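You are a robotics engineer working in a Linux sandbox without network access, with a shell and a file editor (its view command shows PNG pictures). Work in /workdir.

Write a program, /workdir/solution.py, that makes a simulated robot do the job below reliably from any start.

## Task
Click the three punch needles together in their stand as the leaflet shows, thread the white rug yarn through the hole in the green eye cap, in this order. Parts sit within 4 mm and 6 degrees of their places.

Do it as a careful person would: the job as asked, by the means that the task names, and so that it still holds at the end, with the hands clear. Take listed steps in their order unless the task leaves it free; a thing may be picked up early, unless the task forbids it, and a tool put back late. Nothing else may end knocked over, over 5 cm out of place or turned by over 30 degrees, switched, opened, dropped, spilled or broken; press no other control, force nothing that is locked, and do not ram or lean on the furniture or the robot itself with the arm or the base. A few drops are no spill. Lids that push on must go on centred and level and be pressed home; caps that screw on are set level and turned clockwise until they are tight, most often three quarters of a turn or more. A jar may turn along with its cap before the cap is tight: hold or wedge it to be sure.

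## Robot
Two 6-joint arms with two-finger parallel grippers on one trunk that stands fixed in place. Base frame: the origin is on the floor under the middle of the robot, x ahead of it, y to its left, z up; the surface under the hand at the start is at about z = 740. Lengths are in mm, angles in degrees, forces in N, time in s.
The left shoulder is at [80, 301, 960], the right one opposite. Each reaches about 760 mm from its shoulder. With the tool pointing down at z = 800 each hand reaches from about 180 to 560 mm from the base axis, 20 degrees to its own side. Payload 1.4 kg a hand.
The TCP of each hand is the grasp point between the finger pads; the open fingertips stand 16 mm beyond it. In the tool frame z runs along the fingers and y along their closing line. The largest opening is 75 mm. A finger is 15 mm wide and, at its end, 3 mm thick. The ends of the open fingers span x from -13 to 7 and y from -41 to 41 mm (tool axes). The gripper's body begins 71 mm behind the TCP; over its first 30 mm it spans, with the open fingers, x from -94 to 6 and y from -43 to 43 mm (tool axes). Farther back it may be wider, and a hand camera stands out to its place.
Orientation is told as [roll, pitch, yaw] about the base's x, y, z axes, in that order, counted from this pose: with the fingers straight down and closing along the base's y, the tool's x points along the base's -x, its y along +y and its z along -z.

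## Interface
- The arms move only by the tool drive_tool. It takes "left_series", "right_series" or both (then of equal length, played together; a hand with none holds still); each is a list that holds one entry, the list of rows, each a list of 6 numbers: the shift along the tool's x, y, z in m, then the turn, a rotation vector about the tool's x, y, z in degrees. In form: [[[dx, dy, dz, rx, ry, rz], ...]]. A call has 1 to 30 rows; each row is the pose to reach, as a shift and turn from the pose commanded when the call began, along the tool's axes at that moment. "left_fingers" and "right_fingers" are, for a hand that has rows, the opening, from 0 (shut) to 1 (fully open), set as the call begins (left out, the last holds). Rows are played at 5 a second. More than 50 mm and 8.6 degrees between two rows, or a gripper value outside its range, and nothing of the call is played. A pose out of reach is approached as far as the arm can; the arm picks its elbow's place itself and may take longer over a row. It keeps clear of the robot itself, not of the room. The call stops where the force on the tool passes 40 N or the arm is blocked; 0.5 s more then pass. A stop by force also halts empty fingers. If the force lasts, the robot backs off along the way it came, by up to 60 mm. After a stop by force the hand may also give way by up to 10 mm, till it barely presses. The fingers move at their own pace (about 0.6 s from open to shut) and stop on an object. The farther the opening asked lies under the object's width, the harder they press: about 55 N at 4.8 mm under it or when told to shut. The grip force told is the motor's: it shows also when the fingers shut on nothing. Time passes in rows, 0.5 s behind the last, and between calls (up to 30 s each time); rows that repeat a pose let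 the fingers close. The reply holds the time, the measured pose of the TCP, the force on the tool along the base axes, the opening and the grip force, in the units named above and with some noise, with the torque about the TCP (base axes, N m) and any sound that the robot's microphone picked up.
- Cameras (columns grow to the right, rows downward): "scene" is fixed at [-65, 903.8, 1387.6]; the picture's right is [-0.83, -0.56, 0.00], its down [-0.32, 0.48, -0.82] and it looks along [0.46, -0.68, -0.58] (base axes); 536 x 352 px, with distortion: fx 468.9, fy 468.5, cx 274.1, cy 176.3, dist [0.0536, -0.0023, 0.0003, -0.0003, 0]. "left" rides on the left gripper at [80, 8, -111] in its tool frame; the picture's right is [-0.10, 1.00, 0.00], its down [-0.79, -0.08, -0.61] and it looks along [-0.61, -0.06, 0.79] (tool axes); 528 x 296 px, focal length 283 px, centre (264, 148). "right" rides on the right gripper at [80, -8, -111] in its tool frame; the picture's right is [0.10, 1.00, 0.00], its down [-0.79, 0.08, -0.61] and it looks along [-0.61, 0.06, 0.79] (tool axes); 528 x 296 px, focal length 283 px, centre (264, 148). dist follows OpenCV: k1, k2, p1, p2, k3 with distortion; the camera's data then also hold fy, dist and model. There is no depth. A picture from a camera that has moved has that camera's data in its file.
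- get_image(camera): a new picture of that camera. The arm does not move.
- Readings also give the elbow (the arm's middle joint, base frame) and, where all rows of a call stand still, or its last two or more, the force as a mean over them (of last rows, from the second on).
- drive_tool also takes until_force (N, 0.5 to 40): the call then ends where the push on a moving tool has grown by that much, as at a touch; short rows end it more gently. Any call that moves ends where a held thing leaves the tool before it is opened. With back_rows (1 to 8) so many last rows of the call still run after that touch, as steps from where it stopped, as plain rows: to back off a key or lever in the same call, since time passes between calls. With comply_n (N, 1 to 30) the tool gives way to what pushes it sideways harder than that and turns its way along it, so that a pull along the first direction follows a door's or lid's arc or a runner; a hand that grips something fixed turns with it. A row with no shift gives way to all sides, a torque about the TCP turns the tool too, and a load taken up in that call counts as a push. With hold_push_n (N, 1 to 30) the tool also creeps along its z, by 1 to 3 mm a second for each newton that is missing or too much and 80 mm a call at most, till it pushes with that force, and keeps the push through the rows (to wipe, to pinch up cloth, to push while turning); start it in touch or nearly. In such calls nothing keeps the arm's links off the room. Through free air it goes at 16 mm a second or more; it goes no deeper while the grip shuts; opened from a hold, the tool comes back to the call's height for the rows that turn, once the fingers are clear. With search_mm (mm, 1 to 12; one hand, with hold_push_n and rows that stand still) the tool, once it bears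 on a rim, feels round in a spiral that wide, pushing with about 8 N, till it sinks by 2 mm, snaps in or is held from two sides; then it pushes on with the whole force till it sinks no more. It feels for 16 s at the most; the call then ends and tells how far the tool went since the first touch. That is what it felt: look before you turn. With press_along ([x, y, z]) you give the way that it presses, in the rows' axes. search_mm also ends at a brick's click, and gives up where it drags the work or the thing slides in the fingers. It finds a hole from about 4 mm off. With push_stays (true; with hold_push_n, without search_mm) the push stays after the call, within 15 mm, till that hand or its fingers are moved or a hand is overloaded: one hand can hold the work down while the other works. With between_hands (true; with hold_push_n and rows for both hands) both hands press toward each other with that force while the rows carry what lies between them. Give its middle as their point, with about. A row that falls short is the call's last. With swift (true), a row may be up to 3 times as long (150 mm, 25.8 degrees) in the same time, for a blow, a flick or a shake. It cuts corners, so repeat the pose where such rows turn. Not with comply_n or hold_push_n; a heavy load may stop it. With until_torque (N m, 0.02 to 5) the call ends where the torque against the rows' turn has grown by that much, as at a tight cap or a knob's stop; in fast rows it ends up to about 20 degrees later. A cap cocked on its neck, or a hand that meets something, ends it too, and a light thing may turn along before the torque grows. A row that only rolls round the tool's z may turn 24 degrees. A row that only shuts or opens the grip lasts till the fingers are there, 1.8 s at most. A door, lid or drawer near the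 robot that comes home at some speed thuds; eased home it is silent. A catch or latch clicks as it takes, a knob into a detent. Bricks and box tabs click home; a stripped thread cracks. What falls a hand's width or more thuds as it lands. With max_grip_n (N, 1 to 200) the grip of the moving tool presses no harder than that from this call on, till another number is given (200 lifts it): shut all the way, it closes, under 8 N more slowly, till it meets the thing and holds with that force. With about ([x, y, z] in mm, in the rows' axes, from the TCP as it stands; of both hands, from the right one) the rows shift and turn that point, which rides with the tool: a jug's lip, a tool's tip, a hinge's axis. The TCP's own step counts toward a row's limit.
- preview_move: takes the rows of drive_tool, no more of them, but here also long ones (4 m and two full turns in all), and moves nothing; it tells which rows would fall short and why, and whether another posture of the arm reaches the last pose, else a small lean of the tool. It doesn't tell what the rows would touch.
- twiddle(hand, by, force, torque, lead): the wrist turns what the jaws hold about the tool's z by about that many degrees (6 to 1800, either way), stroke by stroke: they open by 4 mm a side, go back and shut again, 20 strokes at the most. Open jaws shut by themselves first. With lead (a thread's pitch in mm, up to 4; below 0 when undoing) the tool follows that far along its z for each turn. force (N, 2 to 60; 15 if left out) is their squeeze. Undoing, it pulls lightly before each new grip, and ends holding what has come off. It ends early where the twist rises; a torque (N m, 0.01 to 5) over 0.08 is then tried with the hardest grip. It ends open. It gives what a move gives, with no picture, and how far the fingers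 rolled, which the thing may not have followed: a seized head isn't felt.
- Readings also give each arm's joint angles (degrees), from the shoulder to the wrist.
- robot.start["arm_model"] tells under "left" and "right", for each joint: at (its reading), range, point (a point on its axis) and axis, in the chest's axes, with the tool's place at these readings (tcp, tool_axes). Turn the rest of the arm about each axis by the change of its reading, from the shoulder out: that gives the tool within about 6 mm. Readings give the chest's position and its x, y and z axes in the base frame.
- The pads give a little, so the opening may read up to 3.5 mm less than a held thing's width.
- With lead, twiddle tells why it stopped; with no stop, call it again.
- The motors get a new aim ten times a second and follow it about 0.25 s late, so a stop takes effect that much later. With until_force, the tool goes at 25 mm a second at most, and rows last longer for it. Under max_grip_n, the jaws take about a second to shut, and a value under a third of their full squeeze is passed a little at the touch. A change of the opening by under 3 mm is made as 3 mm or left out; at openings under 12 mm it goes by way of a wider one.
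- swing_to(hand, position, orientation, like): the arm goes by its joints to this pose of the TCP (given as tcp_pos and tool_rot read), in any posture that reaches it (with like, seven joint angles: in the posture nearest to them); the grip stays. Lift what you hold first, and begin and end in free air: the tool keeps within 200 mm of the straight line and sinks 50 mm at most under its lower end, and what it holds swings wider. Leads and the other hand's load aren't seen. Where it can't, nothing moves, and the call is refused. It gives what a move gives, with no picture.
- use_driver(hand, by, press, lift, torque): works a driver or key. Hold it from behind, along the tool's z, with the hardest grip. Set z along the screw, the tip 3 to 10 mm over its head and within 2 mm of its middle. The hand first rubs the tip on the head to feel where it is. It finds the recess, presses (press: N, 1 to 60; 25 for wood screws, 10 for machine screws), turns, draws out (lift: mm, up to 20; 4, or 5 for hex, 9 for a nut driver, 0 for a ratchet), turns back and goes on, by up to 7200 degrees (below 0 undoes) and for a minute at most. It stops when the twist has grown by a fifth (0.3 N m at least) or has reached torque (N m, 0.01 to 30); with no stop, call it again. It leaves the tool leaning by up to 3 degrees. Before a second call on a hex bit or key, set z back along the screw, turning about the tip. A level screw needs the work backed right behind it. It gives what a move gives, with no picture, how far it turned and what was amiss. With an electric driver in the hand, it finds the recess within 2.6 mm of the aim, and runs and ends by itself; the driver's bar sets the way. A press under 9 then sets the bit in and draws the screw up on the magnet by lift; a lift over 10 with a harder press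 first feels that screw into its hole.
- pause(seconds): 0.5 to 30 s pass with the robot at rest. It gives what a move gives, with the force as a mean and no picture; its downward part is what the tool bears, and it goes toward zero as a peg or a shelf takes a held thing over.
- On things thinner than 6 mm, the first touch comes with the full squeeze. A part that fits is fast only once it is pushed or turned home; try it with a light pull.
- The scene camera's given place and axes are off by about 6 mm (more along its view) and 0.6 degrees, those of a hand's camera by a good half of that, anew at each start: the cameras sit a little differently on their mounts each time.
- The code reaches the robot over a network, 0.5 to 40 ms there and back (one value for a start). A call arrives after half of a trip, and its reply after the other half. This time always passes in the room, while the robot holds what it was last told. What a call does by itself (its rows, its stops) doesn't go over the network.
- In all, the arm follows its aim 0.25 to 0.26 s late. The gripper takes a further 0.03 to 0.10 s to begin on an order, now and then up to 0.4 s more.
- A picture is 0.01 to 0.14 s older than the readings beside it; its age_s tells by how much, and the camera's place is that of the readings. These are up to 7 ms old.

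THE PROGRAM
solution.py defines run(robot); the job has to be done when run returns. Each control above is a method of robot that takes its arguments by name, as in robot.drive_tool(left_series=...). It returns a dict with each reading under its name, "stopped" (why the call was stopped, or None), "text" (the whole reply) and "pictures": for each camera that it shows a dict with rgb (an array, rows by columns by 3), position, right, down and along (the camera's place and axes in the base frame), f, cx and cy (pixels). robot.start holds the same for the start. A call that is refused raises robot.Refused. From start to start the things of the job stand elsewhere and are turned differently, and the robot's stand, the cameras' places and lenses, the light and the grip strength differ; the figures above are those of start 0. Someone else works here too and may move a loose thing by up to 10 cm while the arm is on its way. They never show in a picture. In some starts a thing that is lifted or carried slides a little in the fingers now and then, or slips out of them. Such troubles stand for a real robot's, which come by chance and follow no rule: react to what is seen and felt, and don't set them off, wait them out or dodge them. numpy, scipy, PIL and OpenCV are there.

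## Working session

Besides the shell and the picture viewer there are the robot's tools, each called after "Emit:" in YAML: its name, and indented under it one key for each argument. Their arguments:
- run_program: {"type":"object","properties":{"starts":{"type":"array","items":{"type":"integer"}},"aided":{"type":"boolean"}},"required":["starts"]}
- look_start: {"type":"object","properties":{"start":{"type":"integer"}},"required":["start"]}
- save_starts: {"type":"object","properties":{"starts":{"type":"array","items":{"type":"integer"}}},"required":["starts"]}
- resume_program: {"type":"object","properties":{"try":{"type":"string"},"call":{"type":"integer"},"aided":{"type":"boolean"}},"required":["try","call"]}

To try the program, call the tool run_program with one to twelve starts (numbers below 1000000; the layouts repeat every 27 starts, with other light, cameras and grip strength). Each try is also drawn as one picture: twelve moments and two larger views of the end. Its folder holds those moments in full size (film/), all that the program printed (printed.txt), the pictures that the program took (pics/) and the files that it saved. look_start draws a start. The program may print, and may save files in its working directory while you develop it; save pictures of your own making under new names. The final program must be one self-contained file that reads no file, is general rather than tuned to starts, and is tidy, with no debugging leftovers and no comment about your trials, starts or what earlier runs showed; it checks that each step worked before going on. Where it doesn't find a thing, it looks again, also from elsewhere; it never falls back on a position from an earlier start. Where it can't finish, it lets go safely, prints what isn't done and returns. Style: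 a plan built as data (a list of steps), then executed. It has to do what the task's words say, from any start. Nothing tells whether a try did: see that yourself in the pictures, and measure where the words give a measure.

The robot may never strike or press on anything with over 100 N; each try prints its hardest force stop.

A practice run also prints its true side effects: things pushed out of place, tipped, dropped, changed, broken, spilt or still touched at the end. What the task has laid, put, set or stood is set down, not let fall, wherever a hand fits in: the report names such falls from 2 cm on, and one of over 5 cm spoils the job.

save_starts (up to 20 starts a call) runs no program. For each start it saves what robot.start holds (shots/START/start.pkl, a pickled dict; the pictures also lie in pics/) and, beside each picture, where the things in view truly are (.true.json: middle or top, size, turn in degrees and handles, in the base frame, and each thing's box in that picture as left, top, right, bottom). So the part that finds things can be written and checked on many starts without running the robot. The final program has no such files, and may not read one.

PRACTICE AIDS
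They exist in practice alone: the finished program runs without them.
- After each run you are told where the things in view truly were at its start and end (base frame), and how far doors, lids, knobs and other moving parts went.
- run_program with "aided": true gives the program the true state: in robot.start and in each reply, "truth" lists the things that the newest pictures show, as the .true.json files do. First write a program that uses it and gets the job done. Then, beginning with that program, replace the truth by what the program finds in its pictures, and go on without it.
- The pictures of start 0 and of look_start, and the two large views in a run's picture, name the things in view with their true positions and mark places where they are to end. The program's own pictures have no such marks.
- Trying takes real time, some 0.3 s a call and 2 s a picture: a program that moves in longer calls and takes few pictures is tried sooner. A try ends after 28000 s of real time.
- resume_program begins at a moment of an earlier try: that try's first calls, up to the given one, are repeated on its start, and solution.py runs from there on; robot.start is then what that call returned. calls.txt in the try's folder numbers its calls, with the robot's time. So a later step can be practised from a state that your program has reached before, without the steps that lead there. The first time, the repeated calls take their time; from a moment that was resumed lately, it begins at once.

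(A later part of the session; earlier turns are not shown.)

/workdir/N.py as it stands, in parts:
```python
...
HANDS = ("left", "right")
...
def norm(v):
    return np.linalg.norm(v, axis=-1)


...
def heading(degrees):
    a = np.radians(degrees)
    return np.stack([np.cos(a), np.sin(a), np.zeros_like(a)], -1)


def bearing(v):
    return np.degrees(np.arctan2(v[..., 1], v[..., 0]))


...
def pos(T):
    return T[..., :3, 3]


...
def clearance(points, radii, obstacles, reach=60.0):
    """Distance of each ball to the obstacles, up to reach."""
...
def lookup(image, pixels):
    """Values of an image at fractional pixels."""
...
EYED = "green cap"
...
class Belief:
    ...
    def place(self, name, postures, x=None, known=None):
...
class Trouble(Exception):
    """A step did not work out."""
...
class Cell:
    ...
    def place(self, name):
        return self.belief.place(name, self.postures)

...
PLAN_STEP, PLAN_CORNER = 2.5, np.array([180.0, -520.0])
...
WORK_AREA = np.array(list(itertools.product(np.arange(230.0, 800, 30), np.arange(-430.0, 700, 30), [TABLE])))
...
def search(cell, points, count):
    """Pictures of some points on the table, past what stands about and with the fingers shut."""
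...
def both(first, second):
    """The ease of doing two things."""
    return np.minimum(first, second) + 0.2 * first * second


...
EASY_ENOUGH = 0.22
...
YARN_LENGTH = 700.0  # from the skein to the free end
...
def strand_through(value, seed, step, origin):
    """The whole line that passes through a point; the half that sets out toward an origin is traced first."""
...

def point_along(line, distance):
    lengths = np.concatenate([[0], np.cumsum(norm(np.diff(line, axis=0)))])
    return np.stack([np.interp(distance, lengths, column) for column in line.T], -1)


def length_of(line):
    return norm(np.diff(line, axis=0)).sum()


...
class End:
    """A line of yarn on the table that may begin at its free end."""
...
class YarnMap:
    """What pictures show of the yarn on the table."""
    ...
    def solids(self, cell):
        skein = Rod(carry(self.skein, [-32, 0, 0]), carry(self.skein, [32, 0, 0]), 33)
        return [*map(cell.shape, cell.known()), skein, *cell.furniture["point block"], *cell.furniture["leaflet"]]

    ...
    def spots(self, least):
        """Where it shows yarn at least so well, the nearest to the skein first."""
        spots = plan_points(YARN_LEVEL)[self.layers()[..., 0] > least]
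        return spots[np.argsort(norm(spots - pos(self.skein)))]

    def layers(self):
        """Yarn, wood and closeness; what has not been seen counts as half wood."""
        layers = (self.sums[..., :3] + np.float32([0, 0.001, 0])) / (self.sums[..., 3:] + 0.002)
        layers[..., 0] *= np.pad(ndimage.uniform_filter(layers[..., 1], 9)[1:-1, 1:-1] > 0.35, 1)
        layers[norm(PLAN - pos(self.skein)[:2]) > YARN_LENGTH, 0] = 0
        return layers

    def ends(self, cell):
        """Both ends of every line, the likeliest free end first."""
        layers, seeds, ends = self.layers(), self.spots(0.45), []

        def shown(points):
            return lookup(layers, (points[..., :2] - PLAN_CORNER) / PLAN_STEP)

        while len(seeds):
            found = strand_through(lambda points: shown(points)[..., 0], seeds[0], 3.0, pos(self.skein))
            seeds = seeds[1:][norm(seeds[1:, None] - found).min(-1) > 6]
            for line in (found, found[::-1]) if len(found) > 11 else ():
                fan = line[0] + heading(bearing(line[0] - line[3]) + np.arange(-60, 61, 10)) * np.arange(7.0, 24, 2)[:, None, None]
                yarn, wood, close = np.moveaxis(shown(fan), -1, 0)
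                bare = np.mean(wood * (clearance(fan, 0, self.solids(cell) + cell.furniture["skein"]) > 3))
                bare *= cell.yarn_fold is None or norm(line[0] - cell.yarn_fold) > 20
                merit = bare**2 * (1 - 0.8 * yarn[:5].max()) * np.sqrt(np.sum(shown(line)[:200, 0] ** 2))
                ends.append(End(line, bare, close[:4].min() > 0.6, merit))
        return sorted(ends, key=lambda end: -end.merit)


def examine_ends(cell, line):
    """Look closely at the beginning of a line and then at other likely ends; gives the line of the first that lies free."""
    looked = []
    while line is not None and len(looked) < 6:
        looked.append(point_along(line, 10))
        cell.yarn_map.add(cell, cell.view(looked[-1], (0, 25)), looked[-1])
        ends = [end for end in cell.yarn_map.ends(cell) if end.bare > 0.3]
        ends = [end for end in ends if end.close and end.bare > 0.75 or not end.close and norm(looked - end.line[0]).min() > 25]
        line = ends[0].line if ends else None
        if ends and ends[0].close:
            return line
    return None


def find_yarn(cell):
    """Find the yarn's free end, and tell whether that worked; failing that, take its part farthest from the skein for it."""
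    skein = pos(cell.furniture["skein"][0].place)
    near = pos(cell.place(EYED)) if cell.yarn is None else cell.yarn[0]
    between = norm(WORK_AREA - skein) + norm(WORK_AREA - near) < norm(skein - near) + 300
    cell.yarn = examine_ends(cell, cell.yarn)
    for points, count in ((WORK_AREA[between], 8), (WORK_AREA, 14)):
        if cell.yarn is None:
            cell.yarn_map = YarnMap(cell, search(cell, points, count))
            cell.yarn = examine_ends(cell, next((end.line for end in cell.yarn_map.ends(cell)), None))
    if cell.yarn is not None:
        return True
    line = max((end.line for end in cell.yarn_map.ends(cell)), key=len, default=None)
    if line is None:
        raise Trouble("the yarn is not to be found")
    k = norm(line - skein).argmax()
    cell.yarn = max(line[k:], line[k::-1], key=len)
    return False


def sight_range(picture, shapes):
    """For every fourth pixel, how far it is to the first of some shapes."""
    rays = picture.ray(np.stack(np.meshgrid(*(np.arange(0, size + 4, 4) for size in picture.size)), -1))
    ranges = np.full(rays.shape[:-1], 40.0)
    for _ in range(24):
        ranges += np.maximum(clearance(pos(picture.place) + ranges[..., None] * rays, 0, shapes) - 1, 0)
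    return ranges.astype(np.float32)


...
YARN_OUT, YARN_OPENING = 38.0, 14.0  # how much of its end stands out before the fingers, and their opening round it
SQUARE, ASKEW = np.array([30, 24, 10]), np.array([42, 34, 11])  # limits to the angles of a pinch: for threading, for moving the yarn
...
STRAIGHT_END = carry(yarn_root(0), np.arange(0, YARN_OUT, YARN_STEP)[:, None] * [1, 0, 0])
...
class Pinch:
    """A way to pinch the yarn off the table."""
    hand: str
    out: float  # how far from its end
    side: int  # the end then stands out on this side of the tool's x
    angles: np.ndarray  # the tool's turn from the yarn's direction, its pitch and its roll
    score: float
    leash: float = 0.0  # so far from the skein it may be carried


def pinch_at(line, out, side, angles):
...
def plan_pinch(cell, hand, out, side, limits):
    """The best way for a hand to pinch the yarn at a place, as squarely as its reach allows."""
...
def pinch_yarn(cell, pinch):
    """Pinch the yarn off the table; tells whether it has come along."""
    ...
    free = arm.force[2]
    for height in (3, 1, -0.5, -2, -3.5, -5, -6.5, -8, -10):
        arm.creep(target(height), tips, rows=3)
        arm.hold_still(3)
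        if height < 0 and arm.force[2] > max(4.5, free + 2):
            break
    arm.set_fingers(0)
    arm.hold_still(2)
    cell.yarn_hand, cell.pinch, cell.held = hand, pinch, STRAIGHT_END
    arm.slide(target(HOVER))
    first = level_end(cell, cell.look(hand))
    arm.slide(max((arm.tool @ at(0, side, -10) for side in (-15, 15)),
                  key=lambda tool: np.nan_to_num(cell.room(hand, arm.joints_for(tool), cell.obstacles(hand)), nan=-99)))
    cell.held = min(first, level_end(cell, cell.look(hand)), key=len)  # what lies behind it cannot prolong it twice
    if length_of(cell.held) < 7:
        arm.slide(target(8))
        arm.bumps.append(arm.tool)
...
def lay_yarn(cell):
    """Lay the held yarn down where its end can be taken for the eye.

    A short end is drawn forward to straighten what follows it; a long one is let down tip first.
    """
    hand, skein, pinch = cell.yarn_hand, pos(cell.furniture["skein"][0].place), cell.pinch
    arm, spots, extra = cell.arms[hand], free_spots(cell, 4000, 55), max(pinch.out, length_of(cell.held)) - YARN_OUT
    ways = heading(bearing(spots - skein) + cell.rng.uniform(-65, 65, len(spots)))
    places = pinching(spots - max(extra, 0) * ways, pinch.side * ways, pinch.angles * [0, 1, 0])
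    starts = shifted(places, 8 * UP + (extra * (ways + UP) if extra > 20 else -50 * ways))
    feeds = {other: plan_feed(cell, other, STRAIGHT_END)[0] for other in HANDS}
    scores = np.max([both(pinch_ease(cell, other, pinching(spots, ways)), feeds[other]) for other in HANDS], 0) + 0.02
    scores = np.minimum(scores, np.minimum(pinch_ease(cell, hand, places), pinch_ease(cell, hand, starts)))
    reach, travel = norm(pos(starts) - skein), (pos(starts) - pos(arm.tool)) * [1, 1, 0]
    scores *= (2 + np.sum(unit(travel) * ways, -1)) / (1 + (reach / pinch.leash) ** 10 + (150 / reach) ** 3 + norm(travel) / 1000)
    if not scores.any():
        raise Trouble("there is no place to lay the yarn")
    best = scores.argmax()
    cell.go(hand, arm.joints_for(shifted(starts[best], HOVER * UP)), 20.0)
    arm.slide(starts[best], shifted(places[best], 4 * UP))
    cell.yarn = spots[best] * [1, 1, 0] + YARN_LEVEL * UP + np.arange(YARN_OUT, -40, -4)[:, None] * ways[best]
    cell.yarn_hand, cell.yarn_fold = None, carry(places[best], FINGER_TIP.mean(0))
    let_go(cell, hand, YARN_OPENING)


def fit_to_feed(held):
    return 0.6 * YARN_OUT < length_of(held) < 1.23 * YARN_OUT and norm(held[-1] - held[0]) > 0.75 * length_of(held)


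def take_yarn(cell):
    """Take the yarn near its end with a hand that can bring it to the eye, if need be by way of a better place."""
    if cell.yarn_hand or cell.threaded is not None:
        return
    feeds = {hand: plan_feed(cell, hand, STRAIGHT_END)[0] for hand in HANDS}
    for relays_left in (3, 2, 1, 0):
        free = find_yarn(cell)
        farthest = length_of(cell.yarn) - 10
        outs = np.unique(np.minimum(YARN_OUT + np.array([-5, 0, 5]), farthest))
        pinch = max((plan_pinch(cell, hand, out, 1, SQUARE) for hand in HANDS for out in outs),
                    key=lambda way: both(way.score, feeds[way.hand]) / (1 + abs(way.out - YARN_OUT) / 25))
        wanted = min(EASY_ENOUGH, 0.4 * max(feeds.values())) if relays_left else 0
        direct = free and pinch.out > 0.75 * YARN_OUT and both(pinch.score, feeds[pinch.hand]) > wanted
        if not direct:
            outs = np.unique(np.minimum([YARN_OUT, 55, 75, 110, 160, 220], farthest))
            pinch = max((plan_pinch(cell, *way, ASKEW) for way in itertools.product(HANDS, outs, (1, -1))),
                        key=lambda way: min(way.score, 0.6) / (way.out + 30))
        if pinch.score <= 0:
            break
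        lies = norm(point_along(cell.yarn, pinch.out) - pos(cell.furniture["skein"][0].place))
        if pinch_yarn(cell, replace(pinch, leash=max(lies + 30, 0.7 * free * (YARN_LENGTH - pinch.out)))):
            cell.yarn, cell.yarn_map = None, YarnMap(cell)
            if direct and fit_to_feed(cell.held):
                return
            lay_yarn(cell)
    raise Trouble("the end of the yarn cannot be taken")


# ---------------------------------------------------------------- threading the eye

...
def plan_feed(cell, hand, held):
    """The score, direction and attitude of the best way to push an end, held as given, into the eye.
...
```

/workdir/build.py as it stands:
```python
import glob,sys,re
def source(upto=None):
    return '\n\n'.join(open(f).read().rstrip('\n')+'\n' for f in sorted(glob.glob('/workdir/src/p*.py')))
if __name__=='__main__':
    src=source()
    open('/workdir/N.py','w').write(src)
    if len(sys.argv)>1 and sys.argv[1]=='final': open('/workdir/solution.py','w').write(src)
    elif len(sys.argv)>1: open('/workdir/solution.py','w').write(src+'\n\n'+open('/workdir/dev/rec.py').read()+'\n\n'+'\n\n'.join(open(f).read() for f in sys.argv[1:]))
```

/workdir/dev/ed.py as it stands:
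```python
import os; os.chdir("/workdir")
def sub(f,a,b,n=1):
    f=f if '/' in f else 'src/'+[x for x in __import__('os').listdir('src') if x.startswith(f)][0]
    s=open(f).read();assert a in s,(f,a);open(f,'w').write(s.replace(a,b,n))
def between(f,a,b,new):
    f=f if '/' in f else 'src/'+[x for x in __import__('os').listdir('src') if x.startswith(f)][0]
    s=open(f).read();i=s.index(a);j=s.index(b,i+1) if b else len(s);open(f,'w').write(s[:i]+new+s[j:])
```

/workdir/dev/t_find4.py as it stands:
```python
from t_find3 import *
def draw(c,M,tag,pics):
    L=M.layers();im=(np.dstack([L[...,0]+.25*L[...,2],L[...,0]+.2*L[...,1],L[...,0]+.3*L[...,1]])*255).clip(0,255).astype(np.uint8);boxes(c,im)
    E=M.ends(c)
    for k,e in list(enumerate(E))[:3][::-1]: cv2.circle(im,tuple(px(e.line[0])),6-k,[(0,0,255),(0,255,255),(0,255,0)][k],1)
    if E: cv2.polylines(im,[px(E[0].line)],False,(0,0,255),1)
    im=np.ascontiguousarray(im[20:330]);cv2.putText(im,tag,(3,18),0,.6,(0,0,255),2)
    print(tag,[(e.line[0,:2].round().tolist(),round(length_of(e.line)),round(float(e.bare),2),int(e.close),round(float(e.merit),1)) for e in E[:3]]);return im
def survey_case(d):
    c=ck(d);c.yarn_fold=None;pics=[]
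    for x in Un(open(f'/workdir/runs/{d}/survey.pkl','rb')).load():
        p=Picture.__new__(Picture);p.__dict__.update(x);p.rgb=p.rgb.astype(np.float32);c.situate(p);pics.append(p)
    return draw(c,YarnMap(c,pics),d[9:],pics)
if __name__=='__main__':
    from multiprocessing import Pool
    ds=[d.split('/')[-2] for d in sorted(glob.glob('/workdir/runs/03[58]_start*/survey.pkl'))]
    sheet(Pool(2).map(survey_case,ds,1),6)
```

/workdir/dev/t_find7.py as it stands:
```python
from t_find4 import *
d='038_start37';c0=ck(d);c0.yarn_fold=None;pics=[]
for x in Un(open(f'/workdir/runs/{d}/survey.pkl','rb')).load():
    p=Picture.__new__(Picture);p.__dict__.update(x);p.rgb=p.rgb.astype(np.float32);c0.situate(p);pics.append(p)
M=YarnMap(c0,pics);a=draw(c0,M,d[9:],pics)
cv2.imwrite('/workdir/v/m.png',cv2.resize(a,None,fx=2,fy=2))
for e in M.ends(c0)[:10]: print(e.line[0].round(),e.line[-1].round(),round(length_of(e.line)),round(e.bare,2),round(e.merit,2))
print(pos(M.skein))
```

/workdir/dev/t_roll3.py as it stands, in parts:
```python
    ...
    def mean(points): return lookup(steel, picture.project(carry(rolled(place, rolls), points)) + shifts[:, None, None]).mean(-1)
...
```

View /workdir/v/m.png

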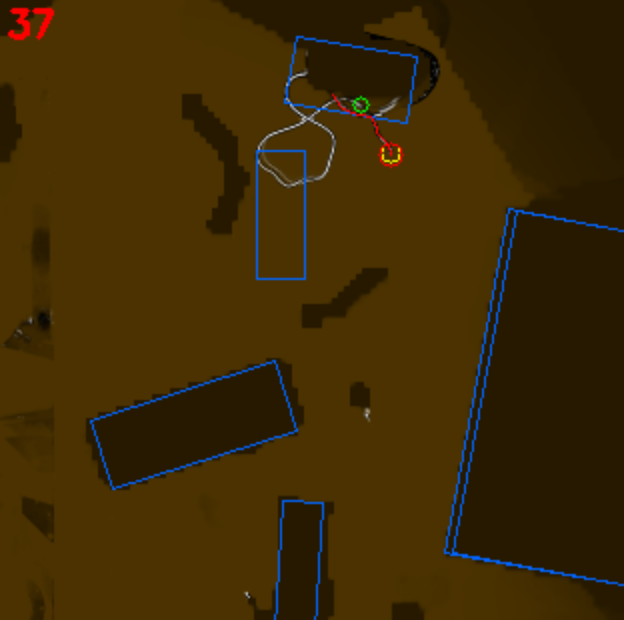

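```bash
cd /workdir && export OMP_NUM_THREADS=1 OPENBLAS_NUM_THREADS=1 && cat > /tmp/e.py <<'EOF'
import sys; sys.path.insert(0,'/workdir/dev')
from ed import *
sub('pb','''def point_along(line, distance):''','''def prolonged(line, others):
    """A line, continued along any other that branches off it and leads farther."""
    for other in others:
        k = norm(line - other[0]).argmin()
        if 3 < k > len(line) - len(other) and norm(line[k] - other[0]) < 8 and (line[k] - line[k - 3]) @ (other[3] - other[0]) > 0:
            line = np.vstack([line[:k], other])
    return line


def point_along(line, distance):''')
between('pb','''        layers, seeds, ends = self.layers(), self.spots(0.45), []''','''def examine_ends''','''        layers, seeds, lines, ends = self.layers(), self.spots(0.45), [], []

        def shown(points):
            return lookup(layers, (points[..., :2] - PLAN_CORNER) / PLAN_STEP)

        while len(seeds):
            found = strand_through(lambda points: shown(points)[..., 0], seeds[0], 3.0, pos(self.skein))
            seeds = seeds[1:][norm(seeds[1:, None] - found).min(-1) > 6]
            lines += [found, found[::-1]] * (len(found) > 11)
        for line in (prolonged(line, lines) for line in lines):
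            fan = line[0] + heading(bearing(line[0] - line[3]) + np.arange(-60, 61, 10)) * np.arange(7.0, 24, 2)[:, None, None]
            yarn, wood, close = np.moveaxis(shown(fan), -1, 0)
            bare = np.mean(wood * (clearance(fan, 0, self.solids(cell) + cell.furniture["skein"]) > 3))
            bare *= cell.yarn_fold is None or norm(line[0] - cell.yarn_fold) > 20
            merit = bare**2 * (1 - 0.8 * yarn[:5].max()) * np.sqrt(np.sum(shown(line)[:200, 0] ** 2))
            ends.append(End(line, bare, close[:4].min() > 0.6, merit))
        return sorted(ends, key=lambda end: -end.merit)

    def outermost(self, cell):
        """The longest line, from where it is farthest from the skein."""
        line = max((end.line for end in self.ends(cell)), key=len, default=None)
        if line is None:
            raise Trouble("the yarn is not to be found")
        k = norm(line - pos(self.skein)).argmax()
        return max(line[k:], line[k::-1], key=len)


''')
between('pb','''def find_yarn(cell):''','''def sight_range''','''def find_yarn(cell):
    """Find the yarn's free end; tells whether that worked."""
    skein = pos(cell.furniture["skein"][0].place)
    near = pos(cell.place(EYED)) if cell.yarn is None else cell.yarn[0]
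    between = norm(WORK_AREA - skein) + norm(WORK_AREA - near) < norm(skein - near) + 300
    cell.yarn = examine_ends(cell, cell.yarn)
    for points, count in ((WORK_AREA[between], 8), (WORK_AREA, 14)):
        if cell.yarn is None:
            cell.yarn_map = YarnMap(cell, search(cell, points, count))
            cell.yarn = examine_ends(cell, next((end.line for end in cell.yarn_map.ends(cell)), None))
    return cell.yarn is not None


''')
between('pc','''def take_yarn(cell):''','''# ---------------------------------------------------------------- threading the eye''','''def pinch_to_feed(cell, feeds, wanted):
    """The best pinch near the end for a hand that can go on to the eye with it, if that is as easy as wanted."""
    outs = np.unique(np.minimum(YARN_OUT + np.array([-5, 0, 5]), length_of(cell.yarn) - 10))
    pinch = max((plan_pinch(cell, hand, out, 1, SQUARE) for hand in HANDS for out in outs),
                key=lambda way: both(way.score, feeds[way.hand]) / (1 + abs(way.out - YARN_OUT) / 25))
    return pinch if pinch.out > 0.75 * YARN_OUT and both(pinch.score, feeds[pinch.hand]) > wanted else None


def pinch_to_move(cell):
    """The best pinch for moving the yarn to a better place, if there is any."""
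    outs = np.unique(np.minimum([YARN_OUT, 55, 75, 110, 160, 220], length_of(cell.yarn) - 10))
    pinch = max((plan_pinch(cell, *way, ASKEW) for way in itertools.product(HANDS, outs, (1, -1))),
                key=lambda way: min(way.score, 0.6) / (way.out + 30))
    return pinch if pinch.score > 0 else None


def take_yarn(cell):
    """Take the yarn near its end with a hand that can bring it to the eye, if need be by way of a better place.

    Where its end cannot be found or reached, its outermost part is moved.
    """
    if cell.yarn_hand or cell.threaded is not None:
        return
    feeds = {hand: plan_feed(cell, hand, STRAIGHT_END)[0] for hand in HANDS}
    for relays_left in (3, 2, 1, 0):
        free = find_yarn(cell)
        direct = free and pinch_to_feed(cell, feeds, min(EASY_ENOUGH, 0.4 * max(feeds.values())) if relays_left else 0)
        pinch = direct or free and pinch_to_move(cell)
        if not pinch:
            cell.yarn, free = cell.yarn_map.outermost(cell), False
            if not (pinch := pinch_to_move(cell)):
                break
        lies = norm(point_along(cell.yarn, pinch.out) - pos(cell.furniture["skein"][0].place))
        pinch.leash, pinch.tail = max(lies + 30, 0.7 * free * (YARN_LENGTH - pinch.out)), pinch.out if free else 140
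        if pinch_yarn(cell, pinch):
            cell.yarn, cell.yarn_map = None, YarnMap(cell)
            if direct and fit_to_feed(cell.held):
                return
            lay_yarn(cell)
    raise Trouble("the end of the yarn cannot be taken")


''')
sub('pc','''    leash: float = 0.0  # so far from the skein it may be carried
''','''    leash: float = 0.0  # so far from the skein it may be carried
    tail: float = 0.0  # about so much yarn then hangs from the fingers
''')
sub('pc','max(pinch.out, length_of(cell.held)) - YARN_OUT','max(pinch.tail, length_of(cell.held)) - YARN_OUT')
sub('pc','''    cell.yarn_hand, cell.pinch, cell.held = hand, pinch, STRAIGHT_END''','''    cell.yarn_hand, cell.pinch, cell.held = hand, pinch, STRAIGHT_END''')
EOF
python3 /tmp/e.py && python3 build.py && cd dev && timeout 200 python3 t_find7.py; grep -n "cell.yarn\b\|self.yarn\b" ../src/*.py | grep -v "^../src/p[bc]"; cat ../src/p7*.py
```

```text
37 [([668.0, -279.0], 111, 1.0, 0, 3.2), ([667.0, -280.0], 90, 1.0, 0, 2.8), ([629.0, -339.0], 432, 0.13, 0, 0.0)]
[ 668. -279.  742.] [ 595. -353.  742.] 111 1.0 3.22
[ 667. -280.  742.] [ 676. -348.  742.] 90 1.0 2.75
[ 629. -339.  742.] [ 561. -380.  742.] 432 0.13 0.05
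[ 676. -348.  742.] [ 667. -280.  742.] 90 0.05 0.01
[ 561. -380.  742.] [ 668. -279.  742.] 515 0.0 0.0
[ 595. -353.  742.] [ 668. -279.  742.] 111 0.0 0.0
[ 618.   -371.05  775.  ]
../src/p7_cell.py:21:        self.yarn = self.yarn_map = None  # its line on the table from the free end on, and all that has been seen of it
../src/p8_survey.py:262:    cell.yarn = next((end.line for end in cell.yarn_map.ends(cell)), None)
../src/p9_grasps.py:190:            if cell.yarn is not None:
../src/p9_grasps.py:191:                spots = spots[norm(spots[:, None] - cell.yarn[::3]).min(-1) > 55]
# ---------------------------------------------------------------- the work place: arms, cameras and what is known

PARK = np.array([-55.0, -10, 110, 70, 90, 0])
UNSURVEYED = [Box(at(700, 200, TABLE), np.array([1100, 1600, 170])),
              Box(pose(about(1, -54), [740, 200, 873]), np.array([440, 800, 60])),
              Box(at(900, 200, 880), np.array([300, 800, 280]))]


class Cell:
    def __init__(self, robot):
        self.robot = robot
        first = {name: Picture(data, name) for name, data in robot.start["pictures"].items()}
        self.belief = Belief(first["scene"].told, {})
        self.arms = {hand: Arm(robot, hand, self.belief) for hand in HANDS}
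        self.told_mounts = {hand: inverse(self.arms[hand].told) @ first[hand].told for hand in HANDS}
        self.belief.mounts.update(self.told_mounts)
        self.gains = {hand: white_balance(first[hand].rgb) for hand in HANDS}
        self.furniture = {"unsurveyed": UNSURVEYED}
        self.last_seen, self.span, self.border, self.stand_misses = {}, None, 0.0, 0
        self.clicked, self.shoved = set(), False
        self.yarn = self.yarn_map = None  # its line on the table from the free end on, and all that has been seen of it
        self.yarn_fold = None  # where it was last let go: what looks like an end there is a fold
        self.yarn_hand = self.pinch = self.held = None  # who holds it, how, and the shape of the end before the fingers
        self.threaded = None  # the direction in which it passes through the eye
        self.rng = np.random.default_rng(0)

    @property
    def postures(self):
        return {hand: arm.q for hand, arm in self.arms.items()}

    def known(self):
        return [name for name in THINGS if name in self.belief.frames]

    def place(self, name):
        return self.belief.place(name, self.postures)

    def parent(self, name):
        return self.belief.frames[name][0]

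    def held_by(self, hand):
        return [name for name in self.known() if self.parent(name) == hand]

    def is_empty(self, hand):
        return not self.held_by(hand) and self.yarn_hand != hand

    def is_seated(self, name):
        return name in self.known() and self.parent(name) in THINGS

    def borne_by(self, name):
        return [other for other in self.known() if self.parent(other) == name]

    def forget(self, name):
        """Give up a part's place, and the places of those on it."""
        for other in self.borne_by(name):
            self.forget(other)
        self.last_seen[name] = pos(self.place(name))
        del self.belief.frames[name]

    def thing(self, name):
        """A thing with those of its features that the parts put together leave in sight."""
        thing = THINGS[name]
        if name == "stand":
            filled = [PARTS[point].colour for point in self.borne_by(name)]
            return replace(thing, drums=[drum for drum in thing.drums if not drum.bare or drum.colour not in filled])
        if thing.kind == "point" and self.place(name)[2, 2] > 0.9:
            stub = [Drum(thing.colour, 7, 17, 3, slants=(0, 36), bare=True)]
            drums = [replace(drum, slants=(40, 180)) for drum in thing.drums] + [Drum(thing.colour, 7, 7, 7.4, "disc", slants=(0, 40))]
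            return replace(thing, drums=[] if self.borne_by(name) else stub if self.parent(name) == "stand" else drums)
        return thing

    def shape(self, name):
        return THINGS[name].shape(self.place(name))

    def shapes(self, skip=()):
        """The things and the furniture, as obstacles."""
        things = [self.shape(name) for name in self.known() if name not in skip]
        return things + [shape for name, shapes in self.furniture.items() if name not in skip for shape in shapes]

    @contextmanager
    def supposing(self, shapes, name="supposed"):
        """For a while, count some more shapes as obstacles, or others for a piece of furniture."""
        real, self.furniture = self.furniture, {**self.furniture, name: shapes}
        try:
            yield
        finally:
            self.furniture = real

    def boxes(self):
        return [self.shape("stand"), *self.furniture["point block"], *self.furniture["skein"]]

    def screens(self):
        """The furniture that can hide a part from a camera."""
        return self.furniture.get("point block", []) + self.furniture.get("leaflet", [])[:1]

    def arm_shapes(self, hand):
        arm = self.arms[hand]
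        return arm_shapes(hand, arm.q, arm.tool, arm.gap)

    def obstacles(self, hand):
        return self.shapes(self.held_by(hand)) + self.arm_shapes(OTHER[hand])

    def hand_balls(self, hand):
        """The gripper and what it holds."""
        balls = [gripper_balls(hand, self.arms[hand].gap)]
        balls += [part_balls(THINGS[name], self.belief.relative(name)) for name in self.held_by(hand)]
        return np.vstack(balls)

    def arm_balls(self, hand, q, balls):
        """Centres and radii of the balls of a hand and its arm."""
        links, radii = link_balls(hand, q)
        return np.concatenate([carry(self.belief.tool(hand, q), balls[:, :3]), links], -2), np.append(balls[:, 3], radii)

    def rooms(self, hand, q, obstacles, balls, reach):
        """How far each ball of the hand and the arm stays from the table, the trunk and the obstacles."""
        points, radii = self.arm_balls(hand, q, balls)
        rooms = np.minimum(clearance(points, radii, obstacles, reach), points[..., 2] - radii - TABLE)
        rooms[..., -1] = np.minimum(rooms[..., -1], 2 * body_room(hand, q, balls) - 20)
        return rooms

    def room(self, hand, q, obstacles, balls=None, reach=40.0):
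        return self.rooms(hand, q, obstacles, self.hand_balls(hand) if balls is None else balls, reach).min(-1)

    def route(self, hand, goal, margin=22.0):
        """Postures that lead an arm to goal by straight joint moves, or None."""
        arm, obstacles, balls = self.arms[hand], self.obstacles(hand), self.hand_balls(hand)
        ends = np.array([arm.q, goal])
        tight = self.room(hand, ends, obstacles, balls)

        def free(a, b):
            way = np.linspace(a, b, 4 + int(np.abs(a - b) @ [0.5, 0.5, 0.4, 0.25, 0.2, 0.1]))
            gone = np.abs(way[:, None] - ends) @ [1, 1, 0.8, 0.5, 0.4, 0.2]
            needed = np.minimum(margin, (np.minimum(0.8 * tight, tight) - 0.5 + 0.7 * gone).min(-1))
            return np.all(self.room(hand, way, obstacles, balls, margin + 1) >= needed)

        if free(*ends):
            return [goal]
        tools = self.belief.tool(hand, ends)
        lifts = self.rng.uniform([-120, -60, 30], [30, 60, 220], (30, 1, 3))
        mixed = ends[0] + self.rng.uniform(-0.1, 1.1, (120, 6)) * (ends[1] - ends[0])
        extra = np.vstack([arm.joints_for(shifted(tools, lifts)).reshape(-1, 6),
                           mixed + self.rng.normal([0, -20, 0, 5, 0, 0], [8, 18, 20, 20, 12, 10], (120, 6))])
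        extra = extra[joint_room(extra) > 2]
        nodes = np.vstack([ends, extra[self.room(hand, extra, obstacles, balls, margin + 6) > margin + 5]])
        costs, checked = norm((nodes[:, None] - nodes) * [1, 1, 1, 0.7, 0.6, 0.4]) + 8, set()
        for _ in range(150):
            previous = dijkstra(costs, indices=0, return_predecessors=True)[1]
            if previous[1] < 0:
                break
            chain = [1]
            while chain[0] != 0:
                chain.insert(0, previous[chain[0]])
            for a, b in zip(chain, chain[1:]):
                if (a, b) not in checked and not free(nodes[a], nodes[b]):
                    costs[a, b] = costs[b, a] = 0
                    break
                checked.add((a, b))
            else:
                return list(nodes[chain[1:]])
        return None

    def go(self, hand, goal, pace=32.0):
        """Take an arm to a posture round everything that is known."""
        if not joint_room(goal) > -1.5:
            raise Trouble(f"the {hand} arm cannot reach there")
        if not self.get_to(hand, goal, pace):
            raise Trouble(f"no free way for the {hand} arm")

    def get_to(self, hand, goal, pace=32.0):
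        """The same, but tells whether there was a way."""
        if np.abs(goal - self.arms[hand].q).max() < 0.5:
            return True
        if stations := self.route(hand, goal) or self.route(hand, goal, 10.0):
            self.arms[hand].swing(stations, pace)
        return bool(stations)

    def park(self, hand):
        if np.abs(self.arms[hand].q - PARK).max() > 3:
            self.go(hand, PARK)

    def snap(self, hand):
        picture = Picture(self.robot.get_image(camera=hand)["pictures"][hand], hand)
        self.arms[hand].sharpen(picture.told @ inverse(self.told_mounts[hand]))
        picture.rgb *= self.gains[hand]
        picture.gap, picture.postures = self.arms[hand].gap, self.postures
        self.situate(picture)
        return picture

    def situate(self, picture):
        picture.place = self.belief.camera(picture)
        picture.screens = gripper_screens(self.belief.mounts[picture.camera], picture.gap)

    def viewpoints(self, hand, targets, distances, slants, count, obstacles, balls=None, margin=25.0):
        """Random free postures in which a hand's camera has a target in the clear upper middle of its view."""
        draw = self.rng.uniform
        slant = np.radians(draw(*slants, count))[:, None]
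        ways = heading(draw(0, 360, count)) * np.sin(slant) - UP * np.cos(slant)
        aims = np.atleast_2d(targets)[self.rng.integers(len(np.atleast_2d(targets)), size=count)]
        cameras = pose(frame_along(ways) @ about(2, draw(0, 360, count)) @ about(0, -14),
                       aims - ways * np.exp(draw(*np.log(distances), count))[:, None])
        tools = cameras @ inverse(self.belief.mounts[hand])
        q = self.arms[hand].joints_for(tools[joint_room(solve_joints(hand, tools)) > 0][:4000])
        q = q[joint_room(q) > 6]
        q = q[self.room(hand, q, obstacles, balls, margin + 1) > margin]
        return q, self.belief.tool(hand, q) @ self.belief.mounts[hand]

    def check_stand(self, misses=2):
        if self.stand_misses >= misses:
            raise Trouble("the stand is not where it was")

    def bring_camera(self, target, slants, hands, rate, keep_off=()):
        """Bring the camera of an empty hand close to a spot, with a free line of sight; gives that hand, or None.

        rate weighs the lines of sight. With both hands to choose from, the other one is parked.
        """
        offers = []
        for hand in hands:
            parked = arm_shapes(OTHER[hand], PARK, self.belief.tool(OTHER[hand], PARK), FULL_GAP)
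            obstacles = self.shapes() + parked if len(hands) > 1 else self.obstacles(hand)
            balls = np.vstack([gripper_balls(hand, gap) for gap in (0, FULL_GAP)])
            q, cameras = self.viewpoints(hand, target, (130, 430), slants, 30000, obstacles, balls, 20.0)
            apart = clearance(*self.arm_balls(hand, q, balls), keep_off, 43).min(-1) > 42
            q, cameras = q[apart], cameras[apart]
            sights, distances = unit(target - pos(cameras)), norm(target - pos(cameras))
            lines = target - sights[:, None] * np.geomspace(35, 170, 12)[:, None]
            scores = np.clip(clearance(lines, 0, obstacles, 15).min(-1) / 12, 0.01, 1) * rate(sights) / distances
            scores *= np.minimum(joint_room(q) / 14, 1) / (1 + norm(q - self.arms[hand].q) / 500)
            offers += [(scores[k], hand, q[k]) for k in np.argsort(-scores)[:4]]
        for _, hand, q in sorted(offers, key=lambda offer: -offer[0]):
            if len(hands) > 1:
                self.park(OTHER[hand])
            if self.get_to(hand, q):
                self.arms[hand].set_fingers(FULL_GAP)
                return hand
        return None

    def view(self, target, slants, hands=HANDS, rate=lambda sights: 1, keep_off=()):
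        """Look at a spot from close by."""
        for angles in (slants, (0, 80)):
            if hand := self.bring_camera(target, angles, hands, rate, keep_off):
                return self.look(hand)
        raise Trouble("no camera can be brought near")

    def sight(self, picture, name, doubt, shapes, tipped=0):
        """Look for a thing's outline in a picture near where it is believed to be."""
        thing, guess = self.thing(name), self.belief.place(name, picture.postures) @ nudge([0, 0, 0, 0, tipped, 0])
        blur = 2.5 * math.sqrt(np.trace(doubt[:3, :3]) / 2) * picture.f[0] / norm(picture.local(pos(guess)))
        if blur > 6:
            guess = rough_fit(picture, guess, thing.drums, min(1.2 * blur, 24))
        width = np.clip(2 + blur, 3, 6)
        floor = np.diag(np.square([0.7, 0.7, 0.7, 0.7, 0.7, 0.7]))
        place, (edges,) = fit_outline(lambda place, span: [thing.trace(picture, place, span, shapes)], guess,
                                      np.linalg.inv(3 * doubt + floor), (width, max(width / 2, 2.5), 2))
        return Sighting(edges, place)

    def sightings(self, picture, names=None):
        """What a picture confirms of the known things, and which it should show but does not."""
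        known = self.known()
        places = {name: self.belief.place(name, picture.postures) for name in known}
        names = [name for name in names or known if self.thing(name).drums
                 and picture.shows(carry(places[name], THINGS[name].middles()), -15).any()
                 and norm(picture.local(pos(places[name]))) < 650]
        found, missed, other_hand = {}, [], OTHER[picture.camera]
        fixed = self.screens() + arm_shapes(
            other_hand, picture.postures[other_hand], self.belief.place(other_hand, picture.postures), self.arms[other_hand].gap)
        for name, doubt in self.belief.doubts(picture, names).items():
            shapes = [THINGS[other].shape(places[other]) for other in known if other != name]
            tips = (0, -14, 14) if self.parent(name) in HANDS and doubt[4, 4] > 36 else (0,)
            sighting = max((self.sight(picture, name, doubt, shapes + fixed, tipped) for tipped in tips),
                           key=lambda seen: seen.hits)
            r = sighting.residuals(inverse(picture.place) @ places[name])
            surprise = r @ np.linalg.solve(sighting.root @ doubt @ sighting.root.T + np.eye(6), r)
            if sighting.hits >= max(10, 0.45 * sighting.looked) and surprise < 40:
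                found[name] = sighting
            elif sighting.looked >= 20:
                missed.append(name)
        return found, missed

    def look(self, hand, new_hold=False):
        """Take a picture and learn from it; it keeps the names of what it found and missed.

        What the hand itself holds always looks the same to it, so that counts only once for each hold.
        """
        picture = self.snap(hand)
        picture.found, picture.missed = self.sightings(picture)
        if news := {name: seen for name, seen in picture.found.items() if new_hold or self.parent(name) != hand}:
            self.belief.absorb([(picture, news)], rounds=3)
        if any(self.is_seated(name) or name == "stand" for name in picture.found):
            self.stand_misses = 0
        elif "stand" in picture.missed:
            self.stand_misses += 1
        return picture
```

```bash
cd /workdir && cat src/p6*.py; cat dev/trace.py
```

```text
# ---------------------------------------------------------------- moving an arm

DEAD_BAND = np.array([0.25, 0.85, 0.48, 0.46, 0.39, 0.39])  # degrees by which friction holds a joint off its aim
PLAY = np.array([0.19, 0.06, 0.02, 0.04, 0.08, 0.08])  # degrees of slack behind the motor
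SCATTER = np.array([0.12, 0.2, 0.15, 0.18, 0.12, 0.12])  # degrees by which a short step of a joint misses
STRICT, LAX = np.array([1, 1, 0.6, 0.7, 0.7, 0.5]), np.array([1, 1, 1, 0.18, 0.18, 0.18])  # weights on shift and turn
STIFFNESS = np.radians([75.0, 75, 75, 15, 11, 11])  # N m for each degree
FULL_GAP = 75.0


class Trouble(Exception):
    """A step did not work out."""


class Arm:
    """Drives one arm along true paths, making up for the friction and slack of its joints."""

    def __init__(self, robot, hand, belief):
        self.robot, self.hand, self.belief = robot, hand, belief
        self.slack, self.snaps, self.bumps, self.grip = np.zeros(6), 0, [], None
        self.read(robot.start)
        self.aim = self.motor.copy()
        self.opening = self.gap

    def read(self, reply):
        def reading(name):
            return reply[f"{self.hand}_{name}"]

        self.told = pose(told_rotation(reading("tool_rot")), reading("tcp_pos"))
        self.motor = np.delete(reading("joint angles"), 2)
        self.sharpen(self.told)
        self.gap = reading("finger_gap")
        self.force = np.array(reply.get(f"{self.hand}_mean force") or reading("ft_force"))
        self.torque = np.array(reading("ft_torque"))
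        self.text = reply["text"]
        self.snaps += "snap" in str(reply.get("heard"))

    def sharpen(self, told):
        """A told pose gives the joint angles more finely than their own readings."""
        exact = solve_joints(self.hand, told)
        if np.all(np.abs(exact - self.motor) < 0.6):
            self.motor = exact

    @property
    def q(self):
        return self.motor - self.slack

    @property
    def tool(self):
        return self.belief.tool(self.hand, self.q)

    def joints_for(self, T, near=None):
        """Joint angles that put the true tool at poses T; NaN where there are none."""
        q = np.broadcast_to(self.q if near is None else near, T.shape[:-2] + (6,))
        for _ in range(4):
            found = solve_joints(self.hand, T @ inverse(self.belief.tool(self.hand, q)) @ forward(self.hand, q))
            q = np.where(np.isnan(found), q, found)
        return found

    def send(self, aims, **options):
        """Play joint aims as rows, with more between those that lie too far apart."""
        aims = np.vstack([self.aim, aims])
        steps = offset_of(forward(self.hand, aims[:-1]), forward(self.hand, aims[1:]))
        counts = 1 + np.maximum(norm(steps[:, :3]) / 44, norm(steps[:, 3:]) / 7.6).astype(int)
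        aims = np.vstack([np.linspace(a, b, count + 1)[1:] for a, b, count in zip(aims, aims[1:], counts)])
        for rows in np.split(aims, range(30, len(aims), 30)):
            before = self.motor
            moves = offset_of(forward(self.hand, self.aim), forward(self.hand, rows)) * [1e-3, 1e-3, 1e-3, 1, 1, 1]
            reply = self.robot.drive_tool(**{f"{self.hand}_series": [moves.tolist()]}, **options)
            self.read(reply)
            self.slack = np.clip(self.slack + self.motor - before, -PLAY, PLAY)
            self.belief.travel(self.hand, np.abs(self.motor - before).sum())
            self.aim = rows[-1].copy()
            if reply["stopped"] or "out of reach" in self.text:
                self.aim = self.motor.copy()
                self.bumps.append(self.tool)
                raise Trouble(f"the {self.hand} arm stopped short")

    def follow(self, path, free=True, **options):
        """Take the joints through a path, a row for each of its points; free says that it ends in free air."""
        for begin in range(0, len(path), 29):
            lead = np.clip(self.aim - self.q, -DEAD_BAND - PLAY, DEAD_BAND + PLAY)
            turning, run, aims = self.q, np.zeros(6), []
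            for q in path[begin:begin + 29]:
                step = np.where(np.abs(q - turning) > 0.03, q - turning, 0)
                lead = np.where(step != 0, np.sign(step) * (DEAD_BAND + PLAY), lead)
                run = np.where(step * run < 0, step, run + step)
                turning = turning + step
                aims.append(turning + lead)
            self.send(np.array(aims + aims[-1:]), **options)
            self.slack = np.where(np.abs(run) > 0.6, np.sign(run) * PLAY, self.slack)
            if begin + 29 >= len(path):
                self.come_to_rest()
            if free and norm(self.force) < 8:
                off = self.motor + (np.abs(run) > 0.6) * np.sign(run) * DEAD_BAND - self.aim
                usual = np.where(np.abs(run) > 0.6, 0.3, DEAD_BAND + 0.3)
                self.aim += off - np.clip(off, -usual, usual)

    def paced(self, path, pace):
        """Rows along a finely divided joint path, easing in and out; pace is the longest step in mm."""
        tools = forward(self.hand, path)
        steps = offset_of(tools[:-1], tools[1:])
        effort = np.max([norm(steps[:, :3]) / pace, norm(steps[:, 3:]) / min(5.8, 0.4 * pace),
                         np.abs(np.diff(path, axis=0)).max(-1) / 8], 0)
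        done = np.concatenate([[0], np.cumsum(effort + 1e-9)])
        count = int(done[-1] + 1.5) + 1
        speed = np.minimum(1, np.minimum(np.arange(count) + 0.8, np.arange(count)[::-1] + 0.8) / 2)
        marks = np.cumsum(speed) / speed.sum() * done[-1]
        return np.column_stack([np.interp(marks, done, angles) for angles in path.T])

    def swing(self, stations, pace=32.0):
        """Go by the joints through the given postures."""
        rows, last = [], self.q
        for q in stations:
            rows.append(self.paced(np.linspace(last, q, 24), pace))
            last = q
        self.follow(np.vstack(rows))

    def slide(self, *goals, pace=12.0, **options):
        """Take the tool along straight lines through true poses."""
        rows, last = [], self.tool
        for goal in goals:
            path = self.joints_for(blend(last, goal, np.linspace(0, 1, 16)))
            if not joint_room(path[1:]).min() > -1.5:
                raise Trouble(f"the {self.hand} arm cannot reach along that line")
            rows.append(self.paced(path, pace))
            last = goal
        self.follow(np.vstack(rows), **options)

    def miss(self, goal, point):
        """The shift of a point of the tool and the turn, in base axes, that are still missing to a true pose."""
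        return np.concatenate([carry(goal, point) - carry(self.tool, point), turn_of(rot(goal) @ rot(self.tool).T)])

    def rates(self, point):
        """Shift of a point of the tool (mm) and turn (degrees) in base axes for a degree of each joint."""
        J = jacobian(self.hand, self.q)
        lever = spin(rot(self.tool), point)
        return np.vstack([np.radians(1000 * J[:3] + np.cross(J[3:].T, lever).T), J[3:]])

    def creep(self, goal, point=(0, 0, 0), weights=STRICT, rows=1):
        """One short step toward a true pose, by as few joints as will do, since each one that moves adds scatter."""
        J, miss = self.rates(point) * weights[:, None], self.miss(goal, point) * weights
        used = np.array(list(itertools.product((0, 1), repeat=6)))
        steps = np.linalg.pinv(J * used[:, None]) @ miss * used
        step = steps[np.argmin(norm(steps @ J.T - miss) ** 2 + used @ (SCATTER * norm(J.T)) ** 2)]
        way, lead = np.sign(step), self.aim - self.motor
        lead = np.where(way * lead > 0.6 * DEAD_BAND, lead, way * DEAD_BAND)
        taut = np.where(step != 0, self.q + way * PLAY + lead, self.aim)
        if step.any():
            self.send(np.linspace(taut + step, taut, rows)[::-1])

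    def settle(self, goal, point=(0, 0, 0), within=0.6, weights=STRICT, give=0.0):
        """Creep on until a point of the tool is where a true pose has it; each try is content with a little less.

        Where the tool bears on something, the pose rises by up to give.
        """
        for allowed in within + 0.07 * np.arange(16):
            if norm(self.miss(goal, point) * weights * [1, 1, 1, 0.6, 0.6, 0.6]) < allowed:
                break
            if give > 0 and self.force[2] > 6:
                goal, give = shifted(goal, 1.2 * UP), give - 1.2
            self.creep(goal, point, weights)
            if norm(self.force) > 12 and norm(self.miss(goal, point)[:3]) > 2.5:
                self.bumps.append(self.tool)
                raise Trouble(f"something is in the way of the {self.hand} hand")

    def lean(self, force, goal, point):
        """One step toward pressing straight down with a force at a point of the tool, which keeps the goal's attitude."""
        J = self.rates(point)
        torque = np.degrees(J[:3].T @ np.clip(self.force - force * UP, -5, 5)) / 1000
        upright = np.linalg.solve(J, self.miss(goal, point) * [0.3, 0.3, 0, 0.5, 0.5, 0.5])
        aims = np.linspace(self.aim, self.aim + 0.7 * torque / STIFFNESS + upright, 4)
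        self.send(aims[[1, 2, 3, 3, 3, 3]])

    def hold_still(self, rows=3, **options):
        self.send(np.tile(self.aim, (rows, 1)), **options)

    def come_to_rest(self):
        """A stretched arm goes on swaying after a move."""
        for _ in range(4 if self.q[2] < 48 else 0):
            before = self.motor
            self.hold_still(2)
            if np.abs(self.motor - before).max() < 0.4:
                break

    def set_fingers(self, opening):
        if opening != self.opening or abs(self.gap - opening) > 3:
            self.opening = opening
            self.hold_still(1, **{f"{self.hand}_fingers": float(np.clip(opening / FULL_GAP, 0, 1))})
def truth_of(cell,name):
    for t in getattr(cell.robot,'last',{}).get('truth',[]) or []:
        if t['name']==tname(name): return t
import copy
LOOKS=[None]
def keep_look(cell,B,p,n):
    if LOOKS[0] is None: LOOKS[0]=open('looks.pkl','wb')
    q=copy.copy(p);q.rgb=p.rgb.astype(np.float16);q.maps={};q.found={}
    Pick(LOOKS[0]).dump((SHOT[0]+1,n,B,q,cell.furniture,{h:a.gap for h,a in cell.arms.items()},cell.robot.last.get('truth')));LOOKS[0].flush()
DEPTH=[0];FOCUS=['']
def traced(fn,show=True):
    def call(*a,**k):
        args=[x for x in a if isinstance(x,(str,Grasp,Pinch))];cell=a[0]
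        if args and isinstance(args[0],str) and args[0] in THINGS: FOCUS[0]=args[0]
        log('  '*DEPTH[0]+f'>{fn.__name__}',*[f'{x.hand} p{x.pitch} r{x.roll:.0f} s{x.score:.2f} w{x.grip.width} o{x.grip.opening:.0f} d{x.grip.depth} k{x.grip.skew}' if isinstance(x,Grasp) else f'{x.hand} out{x.out:.0f} side{x.side} {x.angles.round()} s{x.score:.2f}' if isinstance(x,Pinch) else x for x in args],f'[call {cell.robot.n}]');DEPTH[0]+=1
        try: r=fn(*a,**k)
        except Trouble as e: log('  '*DEPTH[0]+'TROUBLE',e);raise
        finally: DEPTH[0]-=1
        if isinstance(r,Grasp): log('  '*DEPTH[0]+' ->',f'{r.hand} p{r.pitch} r{r.roll:.0f} s{r.score:.2f}')
        return r
    return call
def trace_all(names):
    for n in names: globals()[n]=traced(globals()[n])
    look=Cell.look
    def new_look(cell,hand,*a,**k):
        n=FOCUS[0];before=cell.place(n) if n in cell.known() else None
        B=copy.deepcopy(cell.belief);p=look(cell,hand,*a,**k);keep_look(cell,B,p,n);shot(cell,p,n.replace(' ','_'));msg=''
        if before is not None:
            t=truth_of(cell,n);ts=truth_of(cell,'stand')
            if ts: GAUGE[0]=centre_of('stand',cell.place('stand'))-ts['centre']
            P=cell.place(n);s=p.found.get(n)
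            msg=f"{n}: {'%d/%d'%(s.hits,s.looked) if s else '-'} moved {norm(pos(P)-pos(before)):.1f}"
            if t: msg+=f" err {np.round(centre_of(n,P)-GAUGE[0]-t['centre'],1)} tilt {angle_between(P[:3,2],UP):.0f}/{t['tilt']} yaw {t['yaw']:.0f} z {t['centre'][2]:.0f}"
        log('  '*DEPTH[0]+f'look {SHOT[0]} {hand[0]} found {len(p.found)} missed {p.missed}',msg);return p
    Cell.look=new_look
    lean=Arm.lean
    def new_lean(arm,force,goal,point):
        try: lean(arm,force,goal,point)
        finally: log('  '*DEPTH[0]+f'lean {force} f',arm.force.round(1),'is',(-arm.miss(goal,point)).round(1),'lead',(arm.aim-arm.motor).round(1),'snaps',arm.snaps)
    Arm.lean=new_lean
    creep=Arm.creep
    def new_creep(arm,goal,point=(0,0,0),*a,**k):
        q=arm.q;creep(arm,goal,point,*a,**k)
        if VERBOSE[0]: log('  '*DEPTH[0]+'creep',(-arm.miss(goal,point)).round(1),'f',arm.force.round(1),'dq',(arm.q-q).round(1))
    Arm.creep=new_creep
    fingers=Arm.set_fingers
    def new_fingers(arm,opening,**k):
        fingers(arm,opening,**k);log('  '*DEPTH[0]+f'fingers {arm.hand[0]} {opening} -> {arm.gap} f',arm.force.round(1))
    Arm.set_fingers=new_fingers
GAUGE=[np.zeros(3)];VERBOSE=[False]
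```

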